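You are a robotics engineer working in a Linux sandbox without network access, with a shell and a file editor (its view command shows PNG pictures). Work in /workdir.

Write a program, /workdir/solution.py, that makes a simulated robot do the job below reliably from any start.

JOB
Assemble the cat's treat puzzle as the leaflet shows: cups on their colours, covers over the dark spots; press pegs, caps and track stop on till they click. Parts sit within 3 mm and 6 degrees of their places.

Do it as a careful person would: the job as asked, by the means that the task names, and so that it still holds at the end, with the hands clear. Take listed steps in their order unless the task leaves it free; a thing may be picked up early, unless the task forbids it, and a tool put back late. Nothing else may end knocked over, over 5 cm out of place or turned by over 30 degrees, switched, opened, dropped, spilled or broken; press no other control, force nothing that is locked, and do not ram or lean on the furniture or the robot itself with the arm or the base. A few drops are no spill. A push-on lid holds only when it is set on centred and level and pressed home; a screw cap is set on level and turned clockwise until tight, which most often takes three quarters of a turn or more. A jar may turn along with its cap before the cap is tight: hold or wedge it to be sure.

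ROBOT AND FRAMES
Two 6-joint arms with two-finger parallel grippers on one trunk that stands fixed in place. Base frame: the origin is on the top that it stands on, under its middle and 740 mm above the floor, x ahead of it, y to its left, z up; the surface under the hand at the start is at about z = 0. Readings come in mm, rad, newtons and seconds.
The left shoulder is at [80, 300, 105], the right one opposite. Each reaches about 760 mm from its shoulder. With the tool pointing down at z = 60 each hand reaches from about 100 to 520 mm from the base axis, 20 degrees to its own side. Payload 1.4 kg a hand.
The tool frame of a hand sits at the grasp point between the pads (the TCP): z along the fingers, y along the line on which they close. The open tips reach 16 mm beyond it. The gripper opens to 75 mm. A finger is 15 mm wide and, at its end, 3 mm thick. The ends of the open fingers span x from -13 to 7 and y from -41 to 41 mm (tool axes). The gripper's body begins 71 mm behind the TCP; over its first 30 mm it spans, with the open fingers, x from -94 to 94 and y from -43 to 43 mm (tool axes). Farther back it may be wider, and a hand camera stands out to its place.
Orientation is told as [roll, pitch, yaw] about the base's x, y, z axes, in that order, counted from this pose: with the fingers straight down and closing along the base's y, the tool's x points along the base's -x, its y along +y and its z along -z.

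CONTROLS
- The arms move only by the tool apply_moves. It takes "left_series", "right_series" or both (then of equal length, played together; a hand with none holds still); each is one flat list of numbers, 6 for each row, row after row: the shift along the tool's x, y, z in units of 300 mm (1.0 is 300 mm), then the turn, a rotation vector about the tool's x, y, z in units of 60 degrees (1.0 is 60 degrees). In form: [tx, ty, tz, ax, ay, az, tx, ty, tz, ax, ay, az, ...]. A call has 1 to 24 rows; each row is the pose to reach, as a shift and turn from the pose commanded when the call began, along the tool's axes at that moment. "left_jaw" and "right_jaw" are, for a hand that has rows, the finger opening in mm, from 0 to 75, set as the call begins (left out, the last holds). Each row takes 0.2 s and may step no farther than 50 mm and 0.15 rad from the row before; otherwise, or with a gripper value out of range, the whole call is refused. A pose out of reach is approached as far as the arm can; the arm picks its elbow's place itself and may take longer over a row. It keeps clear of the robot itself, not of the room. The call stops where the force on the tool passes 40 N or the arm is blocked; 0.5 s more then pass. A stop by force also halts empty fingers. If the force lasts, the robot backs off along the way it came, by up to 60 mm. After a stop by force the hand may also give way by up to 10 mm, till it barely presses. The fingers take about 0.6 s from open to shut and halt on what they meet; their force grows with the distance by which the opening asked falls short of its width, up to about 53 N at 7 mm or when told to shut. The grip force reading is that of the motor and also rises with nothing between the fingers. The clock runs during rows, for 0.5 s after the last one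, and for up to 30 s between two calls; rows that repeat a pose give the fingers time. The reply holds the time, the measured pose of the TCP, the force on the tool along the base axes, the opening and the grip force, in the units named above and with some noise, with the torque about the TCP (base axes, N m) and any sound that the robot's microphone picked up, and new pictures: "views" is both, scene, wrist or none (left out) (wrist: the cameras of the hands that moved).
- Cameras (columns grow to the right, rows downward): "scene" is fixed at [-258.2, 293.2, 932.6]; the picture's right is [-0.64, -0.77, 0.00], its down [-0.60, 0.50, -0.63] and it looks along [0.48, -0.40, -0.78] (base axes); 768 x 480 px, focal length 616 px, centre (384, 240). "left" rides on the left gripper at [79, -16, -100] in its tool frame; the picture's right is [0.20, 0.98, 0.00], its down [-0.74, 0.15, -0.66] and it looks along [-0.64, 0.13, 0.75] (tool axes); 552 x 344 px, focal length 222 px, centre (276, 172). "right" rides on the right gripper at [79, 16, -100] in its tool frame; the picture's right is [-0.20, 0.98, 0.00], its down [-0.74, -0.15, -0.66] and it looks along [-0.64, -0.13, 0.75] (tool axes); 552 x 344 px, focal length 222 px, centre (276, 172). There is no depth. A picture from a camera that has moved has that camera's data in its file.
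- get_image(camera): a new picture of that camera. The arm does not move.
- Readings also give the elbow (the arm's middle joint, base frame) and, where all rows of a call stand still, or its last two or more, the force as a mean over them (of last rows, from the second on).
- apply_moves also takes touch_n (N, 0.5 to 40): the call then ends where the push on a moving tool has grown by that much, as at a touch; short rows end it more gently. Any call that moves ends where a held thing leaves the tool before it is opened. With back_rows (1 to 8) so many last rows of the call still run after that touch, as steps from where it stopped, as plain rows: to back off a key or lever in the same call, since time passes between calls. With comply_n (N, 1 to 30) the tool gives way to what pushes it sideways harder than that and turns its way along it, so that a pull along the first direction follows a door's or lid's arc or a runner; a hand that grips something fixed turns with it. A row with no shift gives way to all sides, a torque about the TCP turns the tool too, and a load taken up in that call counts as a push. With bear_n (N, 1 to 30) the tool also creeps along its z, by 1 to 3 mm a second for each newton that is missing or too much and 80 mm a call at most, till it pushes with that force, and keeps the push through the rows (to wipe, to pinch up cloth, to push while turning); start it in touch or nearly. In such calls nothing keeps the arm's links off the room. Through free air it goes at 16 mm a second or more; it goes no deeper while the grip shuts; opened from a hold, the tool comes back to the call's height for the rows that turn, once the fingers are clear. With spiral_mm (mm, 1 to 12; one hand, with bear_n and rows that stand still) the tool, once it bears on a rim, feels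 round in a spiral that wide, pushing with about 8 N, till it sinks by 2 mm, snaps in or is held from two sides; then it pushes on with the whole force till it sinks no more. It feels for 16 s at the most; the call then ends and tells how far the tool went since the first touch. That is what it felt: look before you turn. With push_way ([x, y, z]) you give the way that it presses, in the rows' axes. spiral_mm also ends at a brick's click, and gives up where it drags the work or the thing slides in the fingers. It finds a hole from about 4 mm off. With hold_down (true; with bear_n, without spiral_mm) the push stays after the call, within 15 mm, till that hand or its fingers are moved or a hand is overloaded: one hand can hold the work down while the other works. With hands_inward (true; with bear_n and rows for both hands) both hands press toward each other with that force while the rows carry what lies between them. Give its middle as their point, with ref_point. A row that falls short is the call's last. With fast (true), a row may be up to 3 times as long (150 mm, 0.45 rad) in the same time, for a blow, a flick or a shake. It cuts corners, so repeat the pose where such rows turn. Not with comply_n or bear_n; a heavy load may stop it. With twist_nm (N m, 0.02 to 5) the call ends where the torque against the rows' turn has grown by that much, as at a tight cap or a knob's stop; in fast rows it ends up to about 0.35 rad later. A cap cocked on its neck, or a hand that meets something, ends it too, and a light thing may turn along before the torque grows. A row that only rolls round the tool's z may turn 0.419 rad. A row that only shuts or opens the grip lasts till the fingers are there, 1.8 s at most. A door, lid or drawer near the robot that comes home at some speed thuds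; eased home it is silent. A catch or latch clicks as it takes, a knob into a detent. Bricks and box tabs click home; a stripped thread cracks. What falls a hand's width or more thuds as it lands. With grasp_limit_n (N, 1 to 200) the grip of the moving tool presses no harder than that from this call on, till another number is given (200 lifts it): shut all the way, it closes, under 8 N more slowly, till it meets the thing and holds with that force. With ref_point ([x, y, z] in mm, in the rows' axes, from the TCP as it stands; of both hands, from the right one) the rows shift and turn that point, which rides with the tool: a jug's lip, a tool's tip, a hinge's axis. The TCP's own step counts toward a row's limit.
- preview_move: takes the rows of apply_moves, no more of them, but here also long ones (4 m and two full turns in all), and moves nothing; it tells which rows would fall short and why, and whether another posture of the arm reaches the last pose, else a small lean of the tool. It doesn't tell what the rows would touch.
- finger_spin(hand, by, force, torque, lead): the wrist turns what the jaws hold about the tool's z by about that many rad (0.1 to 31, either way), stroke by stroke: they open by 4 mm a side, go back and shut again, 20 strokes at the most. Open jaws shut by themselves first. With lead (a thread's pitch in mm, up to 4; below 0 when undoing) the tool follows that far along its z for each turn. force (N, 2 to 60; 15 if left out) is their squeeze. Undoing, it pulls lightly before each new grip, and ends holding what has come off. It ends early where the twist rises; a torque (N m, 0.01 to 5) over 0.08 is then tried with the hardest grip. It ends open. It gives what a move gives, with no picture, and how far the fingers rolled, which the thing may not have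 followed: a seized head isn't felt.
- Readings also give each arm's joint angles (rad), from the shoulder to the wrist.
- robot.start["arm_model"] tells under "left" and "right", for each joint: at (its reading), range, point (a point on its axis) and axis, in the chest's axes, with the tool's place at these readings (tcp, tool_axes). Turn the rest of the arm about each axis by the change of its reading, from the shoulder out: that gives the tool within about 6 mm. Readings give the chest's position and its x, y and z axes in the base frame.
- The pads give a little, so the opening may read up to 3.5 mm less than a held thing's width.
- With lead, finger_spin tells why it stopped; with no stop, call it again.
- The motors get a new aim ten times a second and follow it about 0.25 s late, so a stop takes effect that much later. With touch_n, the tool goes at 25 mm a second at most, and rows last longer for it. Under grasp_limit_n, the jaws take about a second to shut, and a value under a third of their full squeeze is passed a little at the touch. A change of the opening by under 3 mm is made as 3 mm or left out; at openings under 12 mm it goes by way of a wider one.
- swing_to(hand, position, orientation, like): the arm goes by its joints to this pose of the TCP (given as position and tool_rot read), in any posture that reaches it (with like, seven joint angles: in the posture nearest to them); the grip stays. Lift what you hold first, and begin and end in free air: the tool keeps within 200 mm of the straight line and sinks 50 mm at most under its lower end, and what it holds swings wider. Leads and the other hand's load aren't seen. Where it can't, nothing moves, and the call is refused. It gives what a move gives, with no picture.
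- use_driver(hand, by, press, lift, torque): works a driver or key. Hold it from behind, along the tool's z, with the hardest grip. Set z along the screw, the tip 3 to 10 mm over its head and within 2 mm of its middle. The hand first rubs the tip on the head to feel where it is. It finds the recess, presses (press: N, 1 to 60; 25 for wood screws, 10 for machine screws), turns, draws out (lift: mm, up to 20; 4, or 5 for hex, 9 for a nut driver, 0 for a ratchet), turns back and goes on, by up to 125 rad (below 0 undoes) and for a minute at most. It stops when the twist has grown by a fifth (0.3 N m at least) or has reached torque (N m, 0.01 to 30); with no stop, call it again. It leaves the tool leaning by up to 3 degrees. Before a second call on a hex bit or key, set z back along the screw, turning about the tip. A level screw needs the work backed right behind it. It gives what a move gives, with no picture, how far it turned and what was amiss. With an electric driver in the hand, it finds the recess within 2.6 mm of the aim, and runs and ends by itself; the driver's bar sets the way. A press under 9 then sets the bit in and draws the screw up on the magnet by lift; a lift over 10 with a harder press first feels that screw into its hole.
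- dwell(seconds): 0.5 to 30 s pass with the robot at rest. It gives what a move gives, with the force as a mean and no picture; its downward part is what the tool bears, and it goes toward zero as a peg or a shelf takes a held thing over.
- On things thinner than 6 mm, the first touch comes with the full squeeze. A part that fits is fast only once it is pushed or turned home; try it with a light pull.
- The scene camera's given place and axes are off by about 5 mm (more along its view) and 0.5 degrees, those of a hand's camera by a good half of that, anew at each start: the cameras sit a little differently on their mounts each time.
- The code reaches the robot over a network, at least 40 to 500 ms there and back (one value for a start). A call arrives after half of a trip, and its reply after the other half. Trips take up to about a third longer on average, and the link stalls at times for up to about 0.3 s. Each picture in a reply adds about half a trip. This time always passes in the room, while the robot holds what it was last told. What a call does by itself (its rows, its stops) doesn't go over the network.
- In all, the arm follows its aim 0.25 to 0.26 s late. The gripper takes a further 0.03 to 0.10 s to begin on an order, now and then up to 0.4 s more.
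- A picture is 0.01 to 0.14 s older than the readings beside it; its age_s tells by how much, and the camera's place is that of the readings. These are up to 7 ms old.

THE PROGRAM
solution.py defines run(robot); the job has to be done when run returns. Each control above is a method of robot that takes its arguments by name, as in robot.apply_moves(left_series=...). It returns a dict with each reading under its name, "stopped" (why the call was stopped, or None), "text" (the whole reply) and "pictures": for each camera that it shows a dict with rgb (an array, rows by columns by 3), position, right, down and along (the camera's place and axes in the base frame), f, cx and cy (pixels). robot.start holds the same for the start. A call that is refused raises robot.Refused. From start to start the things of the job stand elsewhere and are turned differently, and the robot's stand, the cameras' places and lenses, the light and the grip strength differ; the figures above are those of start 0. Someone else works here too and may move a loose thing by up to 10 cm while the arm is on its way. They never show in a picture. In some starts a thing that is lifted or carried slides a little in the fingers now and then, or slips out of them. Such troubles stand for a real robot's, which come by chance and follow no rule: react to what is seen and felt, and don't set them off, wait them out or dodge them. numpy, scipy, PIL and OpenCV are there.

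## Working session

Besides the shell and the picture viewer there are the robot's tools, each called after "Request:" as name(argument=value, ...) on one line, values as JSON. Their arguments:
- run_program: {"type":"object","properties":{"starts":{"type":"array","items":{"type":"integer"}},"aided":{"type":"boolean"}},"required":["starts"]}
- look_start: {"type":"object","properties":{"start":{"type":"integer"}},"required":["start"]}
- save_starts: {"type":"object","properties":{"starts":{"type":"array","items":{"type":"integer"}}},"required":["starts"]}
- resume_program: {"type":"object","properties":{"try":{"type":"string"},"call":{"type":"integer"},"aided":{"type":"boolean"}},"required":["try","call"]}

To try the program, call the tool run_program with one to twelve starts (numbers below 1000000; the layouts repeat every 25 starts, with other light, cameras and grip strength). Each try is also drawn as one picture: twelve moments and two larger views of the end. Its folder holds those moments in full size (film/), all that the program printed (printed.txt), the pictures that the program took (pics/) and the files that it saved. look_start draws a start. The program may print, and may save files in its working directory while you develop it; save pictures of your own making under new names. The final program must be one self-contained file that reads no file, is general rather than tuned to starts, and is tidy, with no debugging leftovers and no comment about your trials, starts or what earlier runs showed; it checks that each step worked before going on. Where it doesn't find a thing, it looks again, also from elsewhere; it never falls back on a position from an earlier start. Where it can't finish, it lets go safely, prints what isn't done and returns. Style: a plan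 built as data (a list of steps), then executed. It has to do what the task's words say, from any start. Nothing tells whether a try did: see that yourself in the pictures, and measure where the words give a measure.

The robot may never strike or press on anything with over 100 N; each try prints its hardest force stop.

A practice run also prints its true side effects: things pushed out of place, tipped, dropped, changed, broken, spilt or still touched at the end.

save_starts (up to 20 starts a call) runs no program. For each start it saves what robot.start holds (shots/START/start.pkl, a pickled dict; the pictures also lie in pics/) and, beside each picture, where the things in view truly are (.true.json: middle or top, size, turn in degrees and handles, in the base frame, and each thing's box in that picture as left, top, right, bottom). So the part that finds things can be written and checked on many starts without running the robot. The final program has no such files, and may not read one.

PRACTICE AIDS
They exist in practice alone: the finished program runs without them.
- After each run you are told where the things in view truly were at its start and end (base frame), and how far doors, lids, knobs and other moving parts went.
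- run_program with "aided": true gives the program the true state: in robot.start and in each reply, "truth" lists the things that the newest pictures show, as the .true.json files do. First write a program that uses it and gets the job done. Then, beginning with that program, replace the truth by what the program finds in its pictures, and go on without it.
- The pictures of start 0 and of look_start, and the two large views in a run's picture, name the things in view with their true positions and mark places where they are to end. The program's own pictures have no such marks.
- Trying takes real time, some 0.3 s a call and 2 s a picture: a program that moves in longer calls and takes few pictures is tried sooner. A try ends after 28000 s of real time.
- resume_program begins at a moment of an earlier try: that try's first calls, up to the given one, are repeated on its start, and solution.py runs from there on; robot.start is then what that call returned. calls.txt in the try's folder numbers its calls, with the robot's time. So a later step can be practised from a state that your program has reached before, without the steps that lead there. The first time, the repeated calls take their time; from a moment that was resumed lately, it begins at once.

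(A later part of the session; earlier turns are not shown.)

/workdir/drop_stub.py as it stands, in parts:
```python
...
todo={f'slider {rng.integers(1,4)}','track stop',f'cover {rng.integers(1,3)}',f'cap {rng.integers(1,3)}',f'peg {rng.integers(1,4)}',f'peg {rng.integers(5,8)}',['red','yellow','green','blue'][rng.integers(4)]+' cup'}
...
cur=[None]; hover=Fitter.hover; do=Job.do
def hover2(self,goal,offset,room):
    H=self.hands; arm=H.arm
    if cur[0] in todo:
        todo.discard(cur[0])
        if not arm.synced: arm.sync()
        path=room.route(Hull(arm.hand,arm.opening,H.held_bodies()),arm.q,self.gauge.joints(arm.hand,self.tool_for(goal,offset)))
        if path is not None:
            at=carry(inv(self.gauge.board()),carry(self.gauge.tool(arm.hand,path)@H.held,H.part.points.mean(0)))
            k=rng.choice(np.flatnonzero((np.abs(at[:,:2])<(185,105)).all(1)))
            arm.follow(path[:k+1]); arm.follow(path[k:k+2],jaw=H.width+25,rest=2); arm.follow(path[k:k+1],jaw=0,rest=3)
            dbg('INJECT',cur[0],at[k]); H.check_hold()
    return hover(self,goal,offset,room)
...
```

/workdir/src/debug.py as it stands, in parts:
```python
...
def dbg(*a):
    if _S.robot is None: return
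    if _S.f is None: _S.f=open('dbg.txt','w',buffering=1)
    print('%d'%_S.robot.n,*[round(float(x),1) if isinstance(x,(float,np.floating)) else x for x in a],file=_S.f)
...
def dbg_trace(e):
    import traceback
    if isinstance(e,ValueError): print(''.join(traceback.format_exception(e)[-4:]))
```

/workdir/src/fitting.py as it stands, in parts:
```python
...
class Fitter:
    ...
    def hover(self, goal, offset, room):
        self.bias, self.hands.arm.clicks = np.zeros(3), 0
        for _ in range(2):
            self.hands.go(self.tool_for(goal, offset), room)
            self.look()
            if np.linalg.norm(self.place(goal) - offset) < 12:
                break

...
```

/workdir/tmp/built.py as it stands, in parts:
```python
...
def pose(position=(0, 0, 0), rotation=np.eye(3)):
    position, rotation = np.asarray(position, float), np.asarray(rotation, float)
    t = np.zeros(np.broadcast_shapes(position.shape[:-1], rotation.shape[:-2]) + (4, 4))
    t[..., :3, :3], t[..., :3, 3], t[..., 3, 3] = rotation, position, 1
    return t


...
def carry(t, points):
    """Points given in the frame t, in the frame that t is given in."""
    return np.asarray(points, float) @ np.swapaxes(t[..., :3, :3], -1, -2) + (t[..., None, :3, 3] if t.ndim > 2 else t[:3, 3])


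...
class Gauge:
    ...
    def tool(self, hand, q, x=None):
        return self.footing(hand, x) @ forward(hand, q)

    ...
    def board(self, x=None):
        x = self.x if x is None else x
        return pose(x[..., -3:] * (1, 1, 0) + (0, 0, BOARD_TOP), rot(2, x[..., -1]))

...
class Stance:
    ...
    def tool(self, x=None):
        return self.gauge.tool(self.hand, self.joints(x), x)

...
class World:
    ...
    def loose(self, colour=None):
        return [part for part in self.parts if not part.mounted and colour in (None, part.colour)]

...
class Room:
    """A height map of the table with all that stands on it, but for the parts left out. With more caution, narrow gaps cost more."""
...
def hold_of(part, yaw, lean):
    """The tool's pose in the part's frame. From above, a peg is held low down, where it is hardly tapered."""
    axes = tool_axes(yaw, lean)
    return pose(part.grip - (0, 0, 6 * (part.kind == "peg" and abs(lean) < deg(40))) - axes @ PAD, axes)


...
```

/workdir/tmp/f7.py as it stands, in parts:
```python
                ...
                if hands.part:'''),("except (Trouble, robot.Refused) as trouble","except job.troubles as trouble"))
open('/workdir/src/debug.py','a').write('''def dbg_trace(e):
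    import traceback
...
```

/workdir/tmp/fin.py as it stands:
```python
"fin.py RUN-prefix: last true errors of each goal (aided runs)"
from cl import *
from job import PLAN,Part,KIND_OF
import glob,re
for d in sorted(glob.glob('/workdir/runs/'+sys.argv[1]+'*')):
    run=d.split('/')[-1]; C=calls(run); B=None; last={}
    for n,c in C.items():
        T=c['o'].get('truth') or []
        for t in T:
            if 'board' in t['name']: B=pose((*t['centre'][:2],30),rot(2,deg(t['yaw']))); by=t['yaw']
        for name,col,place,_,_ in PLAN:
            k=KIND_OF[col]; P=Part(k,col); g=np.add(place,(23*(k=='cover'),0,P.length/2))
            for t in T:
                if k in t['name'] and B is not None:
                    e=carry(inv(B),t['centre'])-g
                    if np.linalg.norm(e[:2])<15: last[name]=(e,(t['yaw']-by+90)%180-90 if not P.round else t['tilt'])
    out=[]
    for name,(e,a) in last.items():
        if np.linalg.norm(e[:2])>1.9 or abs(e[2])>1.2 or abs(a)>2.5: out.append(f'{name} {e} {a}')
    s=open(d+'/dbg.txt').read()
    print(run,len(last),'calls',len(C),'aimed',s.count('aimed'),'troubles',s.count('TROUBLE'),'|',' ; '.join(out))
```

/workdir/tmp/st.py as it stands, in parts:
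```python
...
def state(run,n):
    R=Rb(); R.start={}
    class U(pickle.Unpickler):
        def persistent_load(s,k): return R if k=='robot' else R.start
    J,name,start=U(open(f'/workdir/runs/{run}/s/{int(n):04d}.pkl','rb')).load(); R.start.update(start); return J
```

Request:
run_program(starts=[39,40,41,42,43,44], aided=true)

```text
start 39: the program ran to its end; ended at 1538 s after 671 calls; force stops 0; side effects: none; picture: runs/029_start39/film.png
truly, at the start (base frame, mm): puzzle board middle [325.0, 100.0, 23.0], turned -90.0 degrees; red treat cup middle [339.0, 509.0, 22.0], turned 172.0 degrees; yellow treat cup middle [90.0, 136.0, 22.0], turned -100.0 degrees; green treat cup middle [314.0, 396.0, 22.0], turned -24.0 degrees; blue treat cup middle [230.0, 610.0, 22.0], turned -72.0 degrees; teal slider middle [490.0, 124.0, 16.0], turned 48.0 degrees; teal slider middle [155.0, -12.0, 16.0], turned 174.0 degrees; teal slider middle [248.0, -231.0, 16.0], turned 30.0 degrees; swivel cover middle [550.0, 507.0, 13.0], turned -174.0 degrees; swivel cover middle [160.0, 321.0, 13.0], turned -161.0 degrees; track stop middle [467.0, -109.0, 10.0], turned -106.0 degrees; pivot cap middle [246.0, 407.0, 9.0], turned 153.0 degrees; pivot cap middle [193.0, 442.0, 9.0], turned 87.0 degrees; orange peg middle [394.0, -137.0, 8.0], turned 22.0 degrees; orange peg middle [265.0, -160.0, 8.0], turned 83.0 degrees; orange peg middle [236.0, -348.0, 8.0], turned 52.0 degrees
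truly, at the end (base frame, mm): puzzle board middle [325.0, 100.0, 23.0], turned -90.0 degrees; yellow treat cup middle [389.0, 186.0, 38.0], turned -130.0 degrees; green treat cup middle [389.0, 126.0, 38.0], turned -162.0 degrees; blue treat cup middle [389.0, 65.0, 38.0], turned 3.0 degrees; teal slider middle [261.0, 228.0, 46.0], turned -90.0 degrees; teal slider middle [260.0, 184.0, 46.0], turned 90.0 degrees; teal slider middle [261.0, 139.0, 46.0], turned 90.0 degrees; swivel cover middle [325.0, 127.0, 43.0], turned -90.0 degrees; swivel cover middle [326.0, 227.0, 43.0], turned -90.0 degrees; track stop middle [261.0, 90.0, 37.0], turned -135.0 degrees; pivot cap middle [325.0, 150.0, 48.0], turned -4.0 degrees; orange peg middle [357.0, -22.0, 49.0], turned -39.0 degrees; orange peg middle [378.0, -58.0, 49.0], turned -170.0 degrees; orange peg middle [336.0, 14.0, 49.0], turned 136.0 degrees; orange peg middle [378.0, 14.0, 49.0], turned -173.0 degrees; orange peg middle [399.0, -22.0, 49.0], turned 156.0 degrees
^^^^^^^^^^^^^^^^^^^^
  File "solution.py", line 17, in hover2
    k=rng.choice(np.flatnonzero((np.abs(at[:,:2])<(185,105)).all(1)))
                                 ^^^^^^^^^^^^^^^^^^^^^^^^^^
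ValueError: operands could not be broadcast together with shapes (61,2,3) (2,) 

  File "/workdir/src/job.py", line 147, in mount
    way(self.fitter, part.goal, room, **measures)
    ~~~^^^^^^^^^^^^^^^^^^^^^^^^^^^^^^^^^^^^^^^^^^
  File "/workdir/src/fitting.py", line 140, in snap_on
    self.hover(goal, (0, 0, mouth + 18), room)
    ~~~~~~~~~~^^^^^^^^^^^^^^^^^^^^^^^^^^^^^^^^
  File "solution.py", line 17, in hover2
    k=rng.choice(np.flatnonzero((np.abs(at[:,:2])<(185,105)).all(1)))
                                 ^^^^^^^^^^^^^^^^^^^^^^^^^^
ValueError: operands could not be broadcast together with shapes (44,2,3) (2,) 

  File "/workdir/src/job.py", line 147, in mount
    way(self.fitter, part.goal, room, **measures)
    ~~~^^^^^^^^^^^^^^^^^^^^^^^^^^^^^^^^^^^^^^^^^^
  File "/workdir/src/fitting.py", line 140, in snap_on
    self.hover(goal, (0, 0, mouth + 18), room)
    ~~~~~~~~~~^^^^^^^^^^^^^^^^^^^^^^^^^^^^^^^^
  File "solution.py", line 17, in hover2
    k=rng.choice(np.flatnonzero((np.abs(at[:,:2])<(185,105)).all(1)))
                                 ^^^^^^^^^^^^^^^^^^^^^^^^^^
ValueError: operands could not be broadcast together with shapes (39,2,3) (2,) 

  File "/workdir/src/job.py", line 147, in mount
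    way(self.fitter, part.goal, room, **measures)
    ~~~^^^^^^^^^^^^^^^^^^^^^^^^^^^^^^^^^^^^^^^^^^
  File "/workdir/src/fitting.py", line 140, in snap_on
    self.hover(goal, (0, 0, mouth + 18), room)
    ~~~~~~~~~~^^^^^^^^^^^^^^^^^^^^^^^^^^^^^^^^
  File "solution.py", line 17, in hover2
    k=rng.choice(np.flatnonzero((np.abs(at[:,:2])<(185,105)).all(1)))
                                 ^^^^^^^^^^^^^^^^^^^^^^^^^^
ValueError: operands could not be broadcast together with shapes (44,2,3) (2,) 

  File "/workdir/src/job.py", line 147, in mount
    way(self.fitter, part.goal, room, **measures)
    ~~~^^^^^^^^^^^^^^^^^^^^^^^^^^^^^^^^^^^^^^^^^^
  File "/workdir/src/fitting.py", line 150, in drop_in
    self.hover(goal, (0, 0, mouth + lead + 15), room)
    ~~~~~~~~~~^^^^^^^^^^^^^^^^^^^^^^^^^^^^^^^^^^^^^^^
  File "solution.py", line 17, in hover2
    k=rng.choice(np.flatnonzero((np.abs(at[:,:2])<(185,105)).all(1)))
                                 ^^^^^^^^^^^^^^^^^^^^^^^^^^
ValueError: operands could not be broadcast together with shapes (37,2,3) (2,) 

failed set()

start 40: the program ran to its end; ended at 1506 s after 707 calls; force stops 0; side effects: none; picture: runs/029_start40/film.png
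truly, at the start (base frame, mm): puzzle board middle [324.0, 195.0, 23.0], turned -84.0 degrees; red treat cup middle [597.0, 444.0, 22.0], turned 150.0 degrees; yellow treat cup middle [85.0, 507.0, 22.0], turned -39.0 degrees; green treat cup middle [192.0, 443.0, 22.0], turned -99.0 degrees; blue treat cup middle [141.0, 631.0, 22.0], turned 146.0 degrees; teal slider middle [558.0, -244.0, 16.0], turned -176.0 degrees; teal slider middle [97.0, -50.0, 16.0], turned -123.0 degrees; teal slider middle [317.0, -97.0, 16.0], turned 143.0 degrees; swivel cover middle [483.0, 519.0, 13.0], turned 72.0 degrees; swivel cover middle [338.0, 536.0, 13.0], turned -163.0 degrees; track stop middle [412.0, -230.0, 10.0], turned -103.0 degrees; pivot cap middle [382.0, 439.0, 9.0], turned -4.0 degrees; pivot cap middle [232.0, 676.0, 9.0], turned -31.0 degrees; orange peg middle [330.0, -32.0, 8.0], turned -21.0 degrees; orange peg middle [83.0, -133.0, 8.0], turned 150.0 degrees; orange peg middle [325.0, -173.0, 8.0], turned -37.0 degrees
truly, at the end (base frame, mm): puzzle board middle [324.0, 195.0, 23.0], turned -84.0 degrees; red treat cup middle [372.0, 348.0, 38.0], turned 47.0 degrees; yellow treat cup middle [378.0, 289.0, 38.0], turned -130.0 degrees; green treat cup middle [384.0, 228.0, 38.0], turned 178.0 degrees; blue treat cup middle [391.0, 169.0, 38.0], turned -118.0 degrees; teal slider middle [257.0, 226.0, 46.0], turned -84.0 degrees; teal slider middle [251.0, 271.0, 46.0], turned -83.0 degrees; teal slider middle [247.0, 316.0, 46.0], turned -83.0 degrees; swivel cover middle [321.0, 222.0, 43.0], turned -84.0 degrees; swivel cover middle [310.0, 322.0, 43.0], turned -83.0 degrees; track stop middle [261.0, 178.0, 37.0], turned -54.0 degrees; pivot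 cap middle [307.0, 344.0, 48.0], turned 93.0 degrees; pivot cap middle [318.0, 245.0, 48.0], turned -114.0 degrees; orange peg middle [394.0, 44.0, 49.0], turned 45.0 degrees; orange peg middle [353.0, 39.0, 49.0], turned -145.0 degrees; orange peg middle [344.0, 111.0, 49.0], turned -22.0 degrees
^^^^^^^^^^^^^^^^^^^^
  File "solution.py", line 17, in hover2
    k=rng.choice(np.flatnonzero((np.abs(at[:,:2])<(185,105)).all(1)))
                                 ^^^^^^^^^^^^^^^^^^^^^^^^^^
ValueError: operands could not be broadcast together with shapes (48,2,3) (2,) 

  File "/workdir/src/job.py", line 147, in mount
    way(self.fitter, part.goal, room, **measures)
    ~~~^^^^^^^^^^^^^^^^^^^^^^^^^^^^^^^^^^^^^^^^^^
  File "/workdir/src/fitting.py", line 140, in snap_on
    self.hover(goal, (0, 0, mouth + 18), room)
    ~~~~~~~~~~^^^^^^^^^^^^^^^^^^^^^^^^^^^^^^^^
  File "solution.py", line 17, in hover2
    k=rng.choice(np.flatnonzero((np.abs(at[:,:2])<(185,105)).all(1)))
                                 ^^^^^^^^^^^^^^^^^^^^^^^^^^
ValueError: operands could not be broadcast together with shapes (26,2,3) (2,) 

  File "/workdir/src/job.py", line 147, in mount
    way(self.fitter, part.goal, room, **measures)
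    ~~~^^^^^^^^^^^^^^^^^^^^^^^^^^^^^^^^^^^^^^^^^^
  File "/workdir/src/fitting.py", line 140, in snap_on
    self.hover(goal, (0, 0, mouth + 18), room)
    ~~~~~~~~~~^^^^^^^^^^^^^^^^^^^^^^^^^^^^^^^^
  File "solution.py", line 17, in hover2
    k=rng.choice(np.flatnonzero((np.abs(at[:,:2])<(185,105)).all(1)))
                                 ^^^^^^^^^^^^^^^^^^^^^^^^^^
ValueError: operands could not be broadcast together with shapes (45,2,3) (2,) 

  File "/workdir/src/job.py", line 147, in mount
    way(self.fitter, part.goal, room, **measures)
    ~~~^^^^^^^^^^^^^^^^^^^^^^^^^^^^^^^^^^^^^^^^^^
  File "/workdir/src/fitting.py", line 140, in snap_on
    self.hover(goal, (0, 0, mouth + 18), room)
    ~~~~~~~~~~^^^^^^^^^^^^^^^^^^^^^^^^^^^^^^^^
  File "solution.py", line 17, in hover2
    k=rng.choice(np.flatnonzero((np.abs(at[:,:2])<(185,105)).all(1)))
                                 ^^^^^^^^^^^^^^^^^^^^^^^^^^
ValueError: operands could not be broadcast together with shapes (28,2,3) (2,) 

  File "/workdir/src/job.py", line 147, in mount
    way(self.fitter, part.goal, room, **measures)
    ~~~^^^^^^^^^^^^^^^^^^^^^^^^^^^^^^^^^^^^^^^^^^
  File "/workdir/src/fitting.py", line 150, in drop_in
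    self.hover(goal, (0, 0, mouth + lead + 15), room)
    ~~~~~~~~~~^^^^^^^^^^^^^^^^^^^^^^^^^^^^^^^^^^^^^^^
  File "solution.py", line 17, in hover2
    k=rng.choice(np.flatnonzero((np.abs(at[:,:2])<(185,105)).all(1)))
                                 ^^^^^^^^^^^^^^^^^^^^^^^^^^
ValueError: operands could not be broadcast together with shapes (70,2,3) (2,) 

failed set()

start 41: the program ran to its end; ended at 1590 s after 668 calls; force stops 0; side effects: none; picture: runs/029_start41/film.png
truly, at the start (base frame, mm): puzzle board middle [326.0, -149.0, 23.0], turned -88.0 degrees; red treat cup middle [309.0, 211.0, 22.0], turned 61.0 degrees; yellow treat cup middle [415.0, 212.0, 22.0], turned 120.0 degrees; green treat cup middle [136.0, 68.0, 22.0], turned -175.0 degrees; blue treat cup middle [135.0, -171.0, 22.0], turned 143.0 degrees; teal slider middle [342.0, -696.0, 16.0], turned 156.0 degrees; teal slider middle [209.0, -639.0, 16.0], turned -27.0 degrees; teal slider middle [262.0, -498.0, 16.0], turned 23.0 degrees; swivel cover middle [543.0, 144.0, 13.0], turned 172.0 degrees; swivel cover middle [232.0, 124.0, 13.0], turned 143.0 degrees; track stop middle [192.0, -487.0, 10.0], turned 66.0 degrees; pivot cap middle [257.0, 302.0, 9.0], turned 91.0 degrees; pivot cap middle [85.0, -79.0, 9.0], turned 100.0 degrees; orange peg middle [381.0, -526.0, 8.0], turned -126.0 degrees; orange peg middle [372.0, -588.0, 8.0], turned -91.0 degrees; orange peg middle [307.0, -577.0, 8.0], turned 143.0 degrees
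truly, at the end (base frame, mm): puzzle board middle [326.0, -149.0, 23.0], turned -88.0 degrees; red treat cup middle [383.0, 0.0, 38.0], turned -162.0 degrees; yellow treat cup middle [386.0, -60.0, 38.0], turned 79.0 degrees; blue treat cup middle [391.0, -179.0, 38.0], turned 55.0 degrees; teal slider middle [261.0, -114.0, 46.0], turned -88.0 degrees; teal slider middle [259.0, -68.0, 46.0], turned 92.0 degrees; swivel cover middle [325.0, -121.0, 43.0], turned -88.0 degrees; swivel cover middle [321.0, -22.0, 43.0], turned -87.0 degrees; track stop middle [262.0, -162.0, 37.0], turned -26.0 degrees; pivot cap middle [324.0, -99.0, 48.0], turned 19.0 degrees; orange peg middle [340.0, -234.0, 49.0], turned 127.0 degrees; orange peg middle [343.0, -307.0, 49.0], turned 65.0 degrees; orange peg middle [321.0, -271.0, 49.0], turned 137.0 degrees; orange peg middle [385.0, -305.0, 49.0], turned 109.0 degrees; orange peg middle [362.0, -269.0, 49.0], turned 100.0 degrees; orange peg middle [382.0, -232.0, 49.0], turned -109.0 degrees
^^^^^^^^^^^^^^^^^^^^
  File "solution.py", line 17, in hover2
    k=rng.choice(np.flatnonzero((np.abs(at[:,:2])<(185,105)).all(1)))
                                 ^^^^^^^^^^^^^^^^^^^^^^^^^^
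ValueError: operands could not be broadcast together with shapes (52,2,3) (2,) 

  File "/workdir/src/job.py", line 147, in mount
    way(self.fitter, part.goal, room, **measures)
    ~~~^^^^^^^^^^^^^^^^^^^^^^^^^^^^^^^^^^^^^^^^^^
  File "/workdir/src/fitting.py", line 140, in snap_on
    self.hover(goal, (0, 0, mouth + 18), room)
    ~~~~~~~~~~^^^^^^^^^^^^^^^^^^^^^^^^^^^^^^^^
  File "solution.py", line 17, in hover2
    k=rng.choice(np.flatnonzero((np.abs(at[:,:2])<(185,105)).all(1)))
                                 ^^^^^^^^^^^^^^^^^^^^^^^^^^
ValueError: operands could not be broadcast together with shapes (63,2,3) (2,) 

  File "/workdir/src/job.py", line 147, in mount
    way(self.fitter, part.goal, room, **measures)
    ~~~^^^^^^^^^^^^^^^^^^^^^^^^^^^^^^^^^^^^^^^^^^
  File "/workdir/src/fitting.py", line 140, in snap_on
    self.hover(goal, (0, 0, mouth + 18), room)
    ~~~~~~~~~~^^^^^^^^^^^^^^^^^^^^^^^^^^^^^^^^
  File "solution.py", line 17, in hover2
    k=rng.choice(np.flatnonzero((np.abs(at[:,:2])<(185,105)).all(1)))
                                 ^^^^^^^^^^^^^^^^^^^^^^^^^^
ValueError: operands could not be broadcast together with shapes (33,2,3) (2,) 

  File "/workdir/src/job.py", line 147, in mount
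    way(self.fitter, part.goal, room, **measures)
    ~~~^^^^^^^^^^^^^^^^^^^^^^^^^^^^^^^^^^^^^^^^^^
  File "/workdir/src/fitting.py", line 140, in snap_on
    self.hover(goal, (0, 0, mouth + 18), room)
    ~~~~~~~~~~^^^^^^^^^^^^^^^^^^^^^^^^^^^^^^^^
  File "solution.py", line 17, in hover2
    k=rng.choice(np.flatnonzero((np.abs(at[:,:2])<(185,105)).all(1)))
                                 ^^^^^^^^^^^^^^^^^^^^^^^^^^
ValueError: operands could not be broadcast together with shapes (40,2,3) (2,) 

  File "/workdir/src/job.py", line 147, in mount
    way(self.fitter, part.goal, room, **measures)
    ~~~^^^^^^^^^^^^^^^^^^^^^^^^^^^^^^^^^^^^^^^^^^
  File "/workdir/src/fitting.py", line 150, in drop_in
    self.hover(goal, (0, 0, mouth + lead + 15), room)
    ~~~~~~~~~~^^^^^^^^^^^^^^^^^^^^^^^^^^^^^^^^^^^^^^^
  File "solution.py", line 17, in hover2
    k=rng.choice(np.flatnonzero((np.abs(at[:,:2])<(185,105)).all(1)))
                                 ^^^^^^^^^^^^^^^^^^^^^^^^^^
ValueError: operands could not be broadcast together with shapes (33,2,3) (2,) 

failed set()

start 42: the program ran to its end; ended at 1422 s after 694 calls; force stops 0; side effects: none; picture: runs/029_start42/film.png
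truly, at the start (base frame, mm): puzzle board middle [325.0, -200.0, 23.0], turned -90.0 degrees; red treat cup middle [105.0, 33.0, 22.0], turned -1.0 degrees; yellow treat cup middle [386.0, 138.0, 22.0], turned -134.0 degrees; green treat cup middle [313.0, 304.0, 22.0], turned 36.0 degrees; blue treat cup middle [157.0, -209.0, 22.0], turned 152.0 degrees; teal slider middle [254.0, -693.0, 16.0], turned 39.0 degrees; teal slider middle [139.0, -431.0, 16.0], turned -143.0 degrees; teal slider middle [415.0, -558.0, 16.0], turned -67.0 degrees; swivel cover middle [166.0, 219.0, 13.0], turned 71.0 degrees; swivel cover middle [564.0, 146.0, 13.0], turned 61.0 degrees; track stop middle [337.0, -460.0, 10.0], turned 157.0 degrees; pivot cap middle [468.0, 36.0, 9.0], turned 63.0 degrees; pivot cap middle [231.0, 163.0, 9.0], turned -63.0 degrees; orange peg middle [465.0, -428.0, 8.0], turned -4.0 degrees; orange peg middle [477.0, -221.0, 8.0], turned 1.0 degrees; orange peg middle [515.0, -633.0, 8.0], turned 58.0 degrees
truly, at the end (base frame, mm): puzzle board middle [325.0, -200.0, 23.0], turned -90.0 degrees; red treat cup middle [389.0, -54.0, 38.0], turned -137.0 degrees; yellow treat cup middle [390.0, -114.0, 38.0], turned 54.0 degrees; green treat cup middle [388.0, -173.0, 38.0], turned -144.0 degrees; blue treat cup middle [388.0, -233.0, 38.0], turned -178.0 degrees; teal slider middle [261.0, -162.0, 46.0], turned 90.0 degrees; teal slider middle [261.0, -73.0, 46.0], turned -90.0 degrees; teal slider middle [260.0, -117.0, 46.0], turned 90.0 degrees; swivel cover middle [325.0, -73.0, 43.0], turned -90.0 degrees; swivel cover middle [325.0, -172.0, 43.0], turned -90.0 degrees; track stop middle [261.0, -210.0, 37.0], turned -75.0 degrees;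 pivot cap middle [325.0, -50.0, 48.0], turned -88.0 degrees; pivot cap middle [325.0, -150.0, 48.0], turned 58.0 degrees; orange peg middle [399.0, -322.0, 49.0], turned -167.0 degrees; orange peg middle [357.0, -322.0, 49.0], turned 78.0 degrees; orange peg middle [336.0, -359.0, 49.0], turned -114.0 degrees
^^^^^^^^^^^^^^^^^^^^
  File "solution.py", line 17, in hover2
    k=rng.choice(np.flatnonzero((np.abs(at[:,:2])<(185,105)).all(1)))
                                 ^^^^^^^^^^^^^^^^^^^^^^^^^^
ValueError: operands could not be broadcast together with shapes (40,2,3) (2,) 

  File "/workdir/src/job.py", line 147, in mount
    way(self.fitter, part.goal, room, **measures)
    ~~~^^^^^^^^^^^^^^^^^^^^^^^^^^^^^^^^^^^^^^^^^^
  File "/workdir/src/fitting.py", line 140, in snap_on
    self.hover(goal, (0, 0, mouth + 18), room)
    ~~~~~~~~~~^^^^^^^^^^^^^^^^^^^^^^^^^^^^^^^^
  File "solution.py", line 17, in hover2
    k=rng.choice(np.flatnonzero((np.abs(at[:,:2])<(185,105)).all(1)))
                                 ^^^^^^^^^^^^^^^^^^^^^^^^^^
ValueError: operands could not be broadcast together with shapes (47,2,3) (2,) 

  File "/workdir/src/job.py", line 147, in mount
    way(self.fitter, part.goal, room, **measures)
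    ~~~^^^^^^^^^^^^^^^^^^^^^^^^^^^^^^^^^^^^^^^^^^
  File "/workdir/src/fitting.py", line 140, in snap_on
    self.hover(goal, (0, 0, mouth + 18), room)
    ~~~~~~~~~~^^^^^^^^^^^^^^^^^^^^^^^^^^^^^^^^
  File "solution.py", line 17, in hover2
    k=rng.choice(np.flatnonzero((np.abs(at[:,:2])<(185,105)).all(1)))
                                 ^^^^^^^^^^^^^^^^^^^^^^^^^^
ValueError: operands could not be broadcast together with shapes (31,2,3) (2,) 

  File "/workdir/src/job.py", line 147, in mount
    way(self.fitter, part.goal, room, **measures)
    ~~~^^^^^^^^^^^^^^^^^^^^^^^^^^^^^^^^^^^^^^^^^^
  File "/workdir/src/fitting.py", line 140, in snap_on
    self.hover(goal, (0, 0, mouth + 18), room)
    ~~~~~~~~~~^^^^^^^^^^^^^^^^^^^^^^^^^^^^^^^^
  File "solution.py", line 17, in hover2
    k=rng.choice(np.flatnonzero((np.abs(at[:,:2])<(185,105)).all(1)))
                                 ^^^^^^^^^^^^^^^^^^^^^^^^^^
ValueError: operands could not be broadcast together with shapes (51,2,3) (2,) 

  File "/workdir/src/job.py", line 147, in mount
    way(self.fitter, part.goal, room, **measures)
    ~~~^^^^^^^^^^^^^^^^^^^^^^^^^^^^^^^^^^^^^^^^^^
  File "/workdir/src/fitting.py", line 150, in drop_in
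    self.hover(goal, (0, 0, mouth + lead + 15), room)
    ~~~~~~~~~~^^^^^^^^^^^^^^^^^^^^^^^^^^^^^^^^^^^^^^^
  File "solution.py", line 17, in hover2
    k=rng.choice(np.flatnonzero((np.abs(at[:,:2])<(185,105)).all(1)))
                                 ^^^^^^^^^^^^^^^^^^^^^^^^^^
ValueError: operands could not be broadcast together with shapes (29,2,3) (2,) 

failed set()

start 43: the program ran to its end; ended at 1429 s after 719 calls; force stops 0; side effects: none; picture: runs/029_start43/film.png
truly, at the start (base frame, mm): puzzle board middle [325.0, -299.0, 23.0], turned -88.0 degrees; red treat cup middle [70.0, 78.0, 22.0], turned -42.0 degrees; yellow treat cup middle [276.0, -9.0, 22.0], turned -25.0 degrees; green treat cup middle [508.0, -37.0, 22.0], turned -92.0 degrees; blue treat cup middle [177.0, 70.0, 22.0], turned -58.0 degrees; teal slider middle [359.0, -574.0, 16.0], turned -155.0 degrees; teal slider middle [316.0, -757.0, 16.0], turned 89.0 degrees; teal slider middle [125.0, -564.0, 16.0], turned -30.0 degrees; swivel cover middle [446.0, 36.0, 13.0], turned 18.0 degrees; swivel cover middle [78.0, -106.0, 13.0], turned -104.0 degrees; track stop middle [479.0, -262.0, 10.0], turned -50.0 degrees; pivot cap middle [469.0, 104.0, 9.0], turned -118.0 degrees; pivot cap middle [443.0, 189.0, 9.0], turned 108.0 degrees; orange peg middle [396.0, -725.0, 8.0], turned 69.0 degrees; orange peg middle [276.0, -512.0, 8.0], turned 10.0 degrees; orange peg middle [362.0, -654.0, 8.0], turned -85.0 degrees
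truly, at the end (base frame, mm): puzzle board middle [324.0, -298.0, 23.0], turned -88.0 degrees; red treat cup middle [383.0, -150.0, 38.0], turned 24.0 degrees; yellow treat cup middle [385.0, -209.0, 38.0], turned -114.0 degrees; green treat cup middle [387.0, -269.0, 38.0], turned -93.0 degrees; blue treat cup middle [390.0, -330.0, 38.0], turned -148.0 degrees; teal slider middle [255.0, -174.0, 46.0], turned -88.0 degrees; teal slider middle [256.0, -218.0, 46.0], turned 93.0 degrees; teal slider middle [259.0, -263.0, 46.0], turned 93.0 degrees; swivel cover middle [324.0, -271.0, 43.0], turned -88.0 degrees; swivel cover middle [319.0, -171.0, 43.0], turned -88.0 degrees; track stop middle [261.0, -312.0, 37.0], turned -180.0 degrees; pivot cap middle [318.0, -149.0, 48.0], turned -28.0 degrees; pivot cap middle [322.0, -248.0, 48.0], turned -58.0 degrees; orange peg middle [339.0, -384.0, 49.0], turned 131.0 degrees; orange peg middle [362.0, -419.0, 49.0], turned 125.0 degrees; orange peg middle [403.0, -417.0, 49.0], turned -172.0 degrees
^^^^^^^^^^^^^^^^^^^^
  File "solution.py", line 17, in hover2
    k=rng.choice(np.flatnonzero((np.abs(at[:,:2])<(185,105)).all(1)))
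                                 ^^^^^^^^^^^^^^^^^^^^^^^^^^
ValueError: operands could not be broadcast together with shapes (46,2,3) (2,) 

  File "/workdir/src/job.py", line 147, in mount
    way(self.fitter, part.goal, room, **measures)
    ~~~^^^^^^^^^^^^^^^^^^^^^^^^^^^^^^^^^^^^^^^^^^
  File "/workdir/src/fitting.py", line 140, in snap_on
    self.hover(goal, (0, 0, mouth + 18), room)
    ~~~~~~~~~~^^^^^^^^^^^^^^^^^^^^^^^^^^^^^^^^
  File "solution.py", line 17, in hover2
    k=rng.choice(np.flatnonzero((np.abs(at[:,:2])<(185,105)).all(1)))
                                 ^^^^^^^^^^^^^^^^^^^^^^^^^^
ValueError: operands could not be broadcast together with shapes (29,2,3) (2,) 

  File "/workdir/src/job.py", line 147, in mount
    way(self.fitter, part.goal, room, **measures)
    ~~~^^^^^^^^^^^^^^^^^^^^^^^^^^^^^^^^^^^^^^^^^^
  File "/workdir/src/fitting.py", line 140, in snap_on
    self.hover(goal, (0, 0, mouth + 18), room)
    ~~~~~~~~~~^^^^^^^^^^^^^^^^^^^^^^^^^^^^^^^^
  File "solution.py", line 17, in hover2
    k=rng.choice(np.flatnonzero((np.abs(at[:,:2])<(185,105)).all(1)))
                                 ^^^^^^^^^^^^^^^^^^^^^^^^^^
ValueError: operands could not be broadcast together with shapes (30,2,3) (2,) 

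  File "/workdir/src/job.py", line 147, in mount
    way(self.fitter, part.goal, room, **measures)
    ~~~^^^^^^^^^^^^^^^^^^^^^^^^^^^^^^^^^^^^^^^^^^
  File "/workdir/src/fitting.py", line 140, in snap_on
    self.hover(goal, (0, 0, mouth + 18), room)
    ~~~~~~~~~~^^^^^^^^^^^^^^^^^^^^^^^^^^^^^^^^
  File "solution.py", line 17, in hover2
    k=rng.choice(np.flatnonzero((np.abs(at[:,:2])<(185,105)).all(1)))
                                 ^^^^^^^^^^^^^^^^^^^^^^^^^^
ValueError: operands could not be broadcast together with shapes (31,2,3) (2,) 

  File "/workdir/src/job.py", line 147, in mount
    way(self.fitter, part.goal, room, **measures)
    ~~~^^^^^^^^^^^^^^^^^^^^^^^^^^^^^^^^^^^^^^^^^^
  File "/workdir/src/fitting.py", line 150, in drop_in
    self.hover(goal, (0, 0, mouth + lead + 15), room)
    ~~~~~~~~~~^^^^^^^^^^^^^^^^^^^^^^^^^^^^^^^^^^^^^^^
  File "solution.py", line 17, in hover2
    k=rng.choice(np.flatnonzero((np.abs(at[:,:2])<(185,105)).all(1)))
                                 ^^^^^^^^^^^^^^^^^^^^^^^^^^
ValueError: operands could not be broadcast together with shapes (48,2,3) (2,) 

failed set()

start 44: the program ran to its end; ended at 1487 s after 663 calls; force stops 0; side effects: none; picture: runs/029_start44/film.png
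truly, at the start (base frame, mm): puzzle board middle [190.0, -14.0, 23.0], turned 100.0 degrees; red treat cup middle [329.0, 274.0, 22.0], turned 93.0 degrees; yellow treat cup middle [204.0, 258.0, 22.0], turned -13.0 degrees; green treat cup middle [572.0, 318.0, 22.0], turned 129.0 degrees; blue treat cup middle [483.0, 315.0, 22.0], turned 53.0 degrees; teal slider middle [369.0, 112.0, 16.0], turned -130.0 degrees; teal slider middle [414.0, -363.0, 16.0], turned -178.0 degrees; swivel cover middle [313.0, 369.0, 13.0], turned 173.0 degrees; swivel cover middle [465.0, 464.0, 13.0], turned 139.0 degrees; track stop middle [390.0, -436.0, 10.0], turned 173.0 degrees; pivot cap middle [360.0, 185.0, 9.0], turned -19.0 degrees; orange peg middle [443.0, -118.0, 8.0], turned 5.0 degrees; orange peg middle [297.0, -362.0, 8.0], turned -11.0 degrees; orange peg middle [399.0, -51.0, 8.0], turned -31.0 degrees; orange peg middle [476.0, -468.0, 8.0], turned -162.0 degrees; orange peg middle [267.0, -253.0, 8.0], turned -18.0 degrees
truly, at the end (base frame, mm): puzzle board middle [190.0, -14.0, 23.0], turned 100.0 degrees; red treat cup middle [153.0, -169.0, 38.0], turned 76.0 degrees; yellow treat cup middle [143.0, -109.0, 38.0], turned 4.0 degrees; green treat cup middle [132.0, -50.0, 38.0], turned -159.0 degrees; blue treat cup middle [122.0, 9.0, 38.0], turned -172.0 degrees; teal slider middle [260.0, -40.0, 46.0], turned -79.0 degrees; teal slider middle [268.0, -85.0, 46.0], turned -80.0 degrees; teal slider middle [275.0, -128.0, 46.0], turned -80.0 degrees; swivel cover middle [214.0, -140.0, 43.0], turned 99.0 degrees; swivel cover middle [195.0, -41.0, 43.0], turned 101.0 degrees; track stop middle [251.0, 7.0, 37.0], turned -156.0 degrees; pivot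 cap middle [199.0, -63.0, 48.0], turned 81.0 degrees; orange peg middle [96.0, 93.0, 49.0], turned 154.0 degrees; orange peg middle [123.0, 61.0, 49.0], turned 151.0 degrees; orange peg middle [110.0, 132.0, 49.0], turned -119.0 degrees; orange peg middle [151.0, 140.0, 49.0], turned 40.0 degrees
^^^^^^^^^^^^^^^^^^^^
  File "solution.py", line 17, in hover2
    k=rng.choice(np.flatnonzero((np.abs(at[:,:2])<(185,105)).all(1)))
                                 ^^^^^^^^^^^^^^^^^^^^^^^^^^
ValueError: operands could not be broadcast together with shapes (76,2,3) (2,) 

  File "/workdir/src/job.py", line 147, in mount
    way(self.fitter, part.goal, room, **measures)
    ~~~^^^^^^^^^^^^^^^^^^^^^^^^^^^^^^^^^^^^^^^^^^
  File "/workdir/src/fitting.py", line 140, in snap_on
    self.hover(goal, (0, 0, mouth + 18), room)
    ~~~~~~~~~~^^^^^^^^^^^^^^^^^^^^^^^^^^^^^^^^
  File "solution.py", line 17, in hover2
    k=rng.choice(np.flatnonzero((np.abs(at[:,:2])<(185,105)).all(1)))
                                 ^^^^^^^^^^^^^^^^^^^^^^^^^^
ValueError: operands could not be broadcast together with shapes (33,2,3) (2,) 

  File "/workdir/src/job.py", line 147, in mount
    way(self.fitter, part.goal, room, **measures)
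    ~~~^^^^^^^^^^^^^^^^^^^^^^^^^^^^^^^^^^^^^^^^^^
  File "/workdir/src/fitting.py", line 140, in snap_on
    self.hover(goal, (0, 0, mouth + 18), room)
    ~~~~~~~~~~^^^^^^^^^^^^^^^^^^^^^^^^^^^^^^^^
  File "solution.py", line 17, in hover2
    k=rng.choice(np.flatnonzero((np.abs(at[:,:2])<(185,105)).all(1)))
                                 ^^^^^^^^^^^^^^^^^^^^^^^^^^
ValueError: operands could not be broadcast together with shapes (49,2,3) (2,) 

  File "/workdir/src/job.py", line 147, in mount
    way(self.fitter, part.goal, room, **measures)
    ~~~^^^^^^^^^^^^^^^^^^^^^^^^^^^^^^^^^^^^^^^^^^
  File "/workdir/src/fitting.py", line 140, in snap_on
    self.hover(goal, (0, 0, mouth + 18), room)
    ~~~~~~~~~~^^^^^^^^^^^^^^^^^^^^^^^^^^^^^^^^
  File "solution.py", line 17, in hover2
    k=rng.choice(np.flatnonzero((np.abs(at[:,:2])<(185,105)).all(1)))
                                 ^^^^^^^^^^^^^^^^^^^^^^^^^^
ValueError: operands could not be broadcast together with shapes (90,2,3) (2,) 

  File "/workdir/src/job.py", line 147, in mount
    way(self.fitter, part.goal, room, **measures)
    ~~~^^^^^^^^^^^^^^^^^^^^^^^^^^^^^^^^^^^^^^^^^^
  File "/workdir/src/fitting.py", line 150, in drop_in
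    self.hover(goal, (0, 0, mouth + lead + 15), room)
    ~~~~~~~~~~^^^^^^^^^^^^^^^^^^^^^^^^^^^^^^^^^^^^^^^
  File "solution.py", line 17, in hover2
    k=rng.choice(np.flatnonzero((np.abs(at[:,:2])<(185,105)).all(1)))
                                 ^^^^^^^^^^^^^^^^^^^^^^^^^^
ValueError: operands could not be broadcast together with shapes (47,2,3) (2,) 

failed set()
```

```bash
cd /workdir/tmp; python fin.py 029 | cut -c1-300; grep "TROUBLE" ../runs/029*/dbg.txt | grep -v broadcast | cut -c9-120; cd ..; python - <<'EOF'
s=open('drop_stub.py').read()
s=s.replace("at=carry(inv(self.gauge.board()),carry(self.gauge.tool(arm.hand,path)@H.held,H.part.points.mean(0)))","at=(inv(self.gauge.board())@self.gauge.tool(arm.hand,path)@H.held@np.r_[H.part.points.mean(0),1])[:,:3]")
open('drop_stub.py','w').write(s)
s=open('src/debug.py').read()
s=s.replace("if isinstance(e,ValueError): print(''.join(traceback.format_exception(e)[-4:]))","if isinstance(e,ValueError): dbg(''.join(traceback.format_exception(e)[-4:]))")
open('src/debug.py','w').write(s)
EOF
mkdir -p tmp/x_start35; cd tmp/x_start35; cat > t.py <<'EOF'
import sys; sys.path[:0]=['/workdir','/workdir/tmp']
from st import *
import drop_stub as D
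J=state('028_start35',658); H=J.hands; P=J.world.loose('blue')[0]
H.part=P; H.held=inv(hold_of(P,0,0)); H.width=44; H.arm.synced=True
H.arm.follow=lambda path,**k: print('follow',path.shape,k)
D.cur[0]='blue cup'; D.todo.add('blue cup'); D.hover=lambda *a: print('hover'); D.dbg=print
H.arm.opening=40
J.fitter.hover(pose((34,64,-14)),(0,0,29),Room(J.world,[P]))
EOF
python t.py; cp /workdir/drop_stub.py /workdir/solution.py
```

```text
029_start39 16 calls 671 aimed 18 troubles 7 | peg 6 [-14.    0.   53.5] 0
029_start40 16 calls 707 aimed 16 troubles 7 | 
029_start41 17 calls 668 aimed 16 troubles 8 | red cup [-0.9 -1.8  0. ] 0 ; green cup [-1.8 -1.   0. ] 0
029_start42 16 calls 694 aimed 17 troubles 8 | 
029_start43 15 calls 719 aimed 22 troubles 9 | 
029_start44 19 calls 663 aimed 16 troubles 9 | cover 1 [-1.3 -1.8  0. ] -1.0
029_start41/dbg.txt:177 TROUBLE the part is not where it was
029_start42/dbg.txt:436 TROUBLE the part is not where it was
029_start43/dbg.txt:75 TROUBLE the part is not where it was
029_start43/dbg.txt:135 TROUBLE the part slipped out
029_start44/dbg.txt:149 TROUBLE the part is not where it was
029_start44/dbg.txt:406 TROUBLE the part slipped out
follow (3, 6) {}
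follow (2, 6) {'jaw': 69, 'rest': 2}
follow (1, 6) {'jaw': 0, 'rest': 3}
INJECT blue cup [-19.3  64.2  60.7]
hover
```

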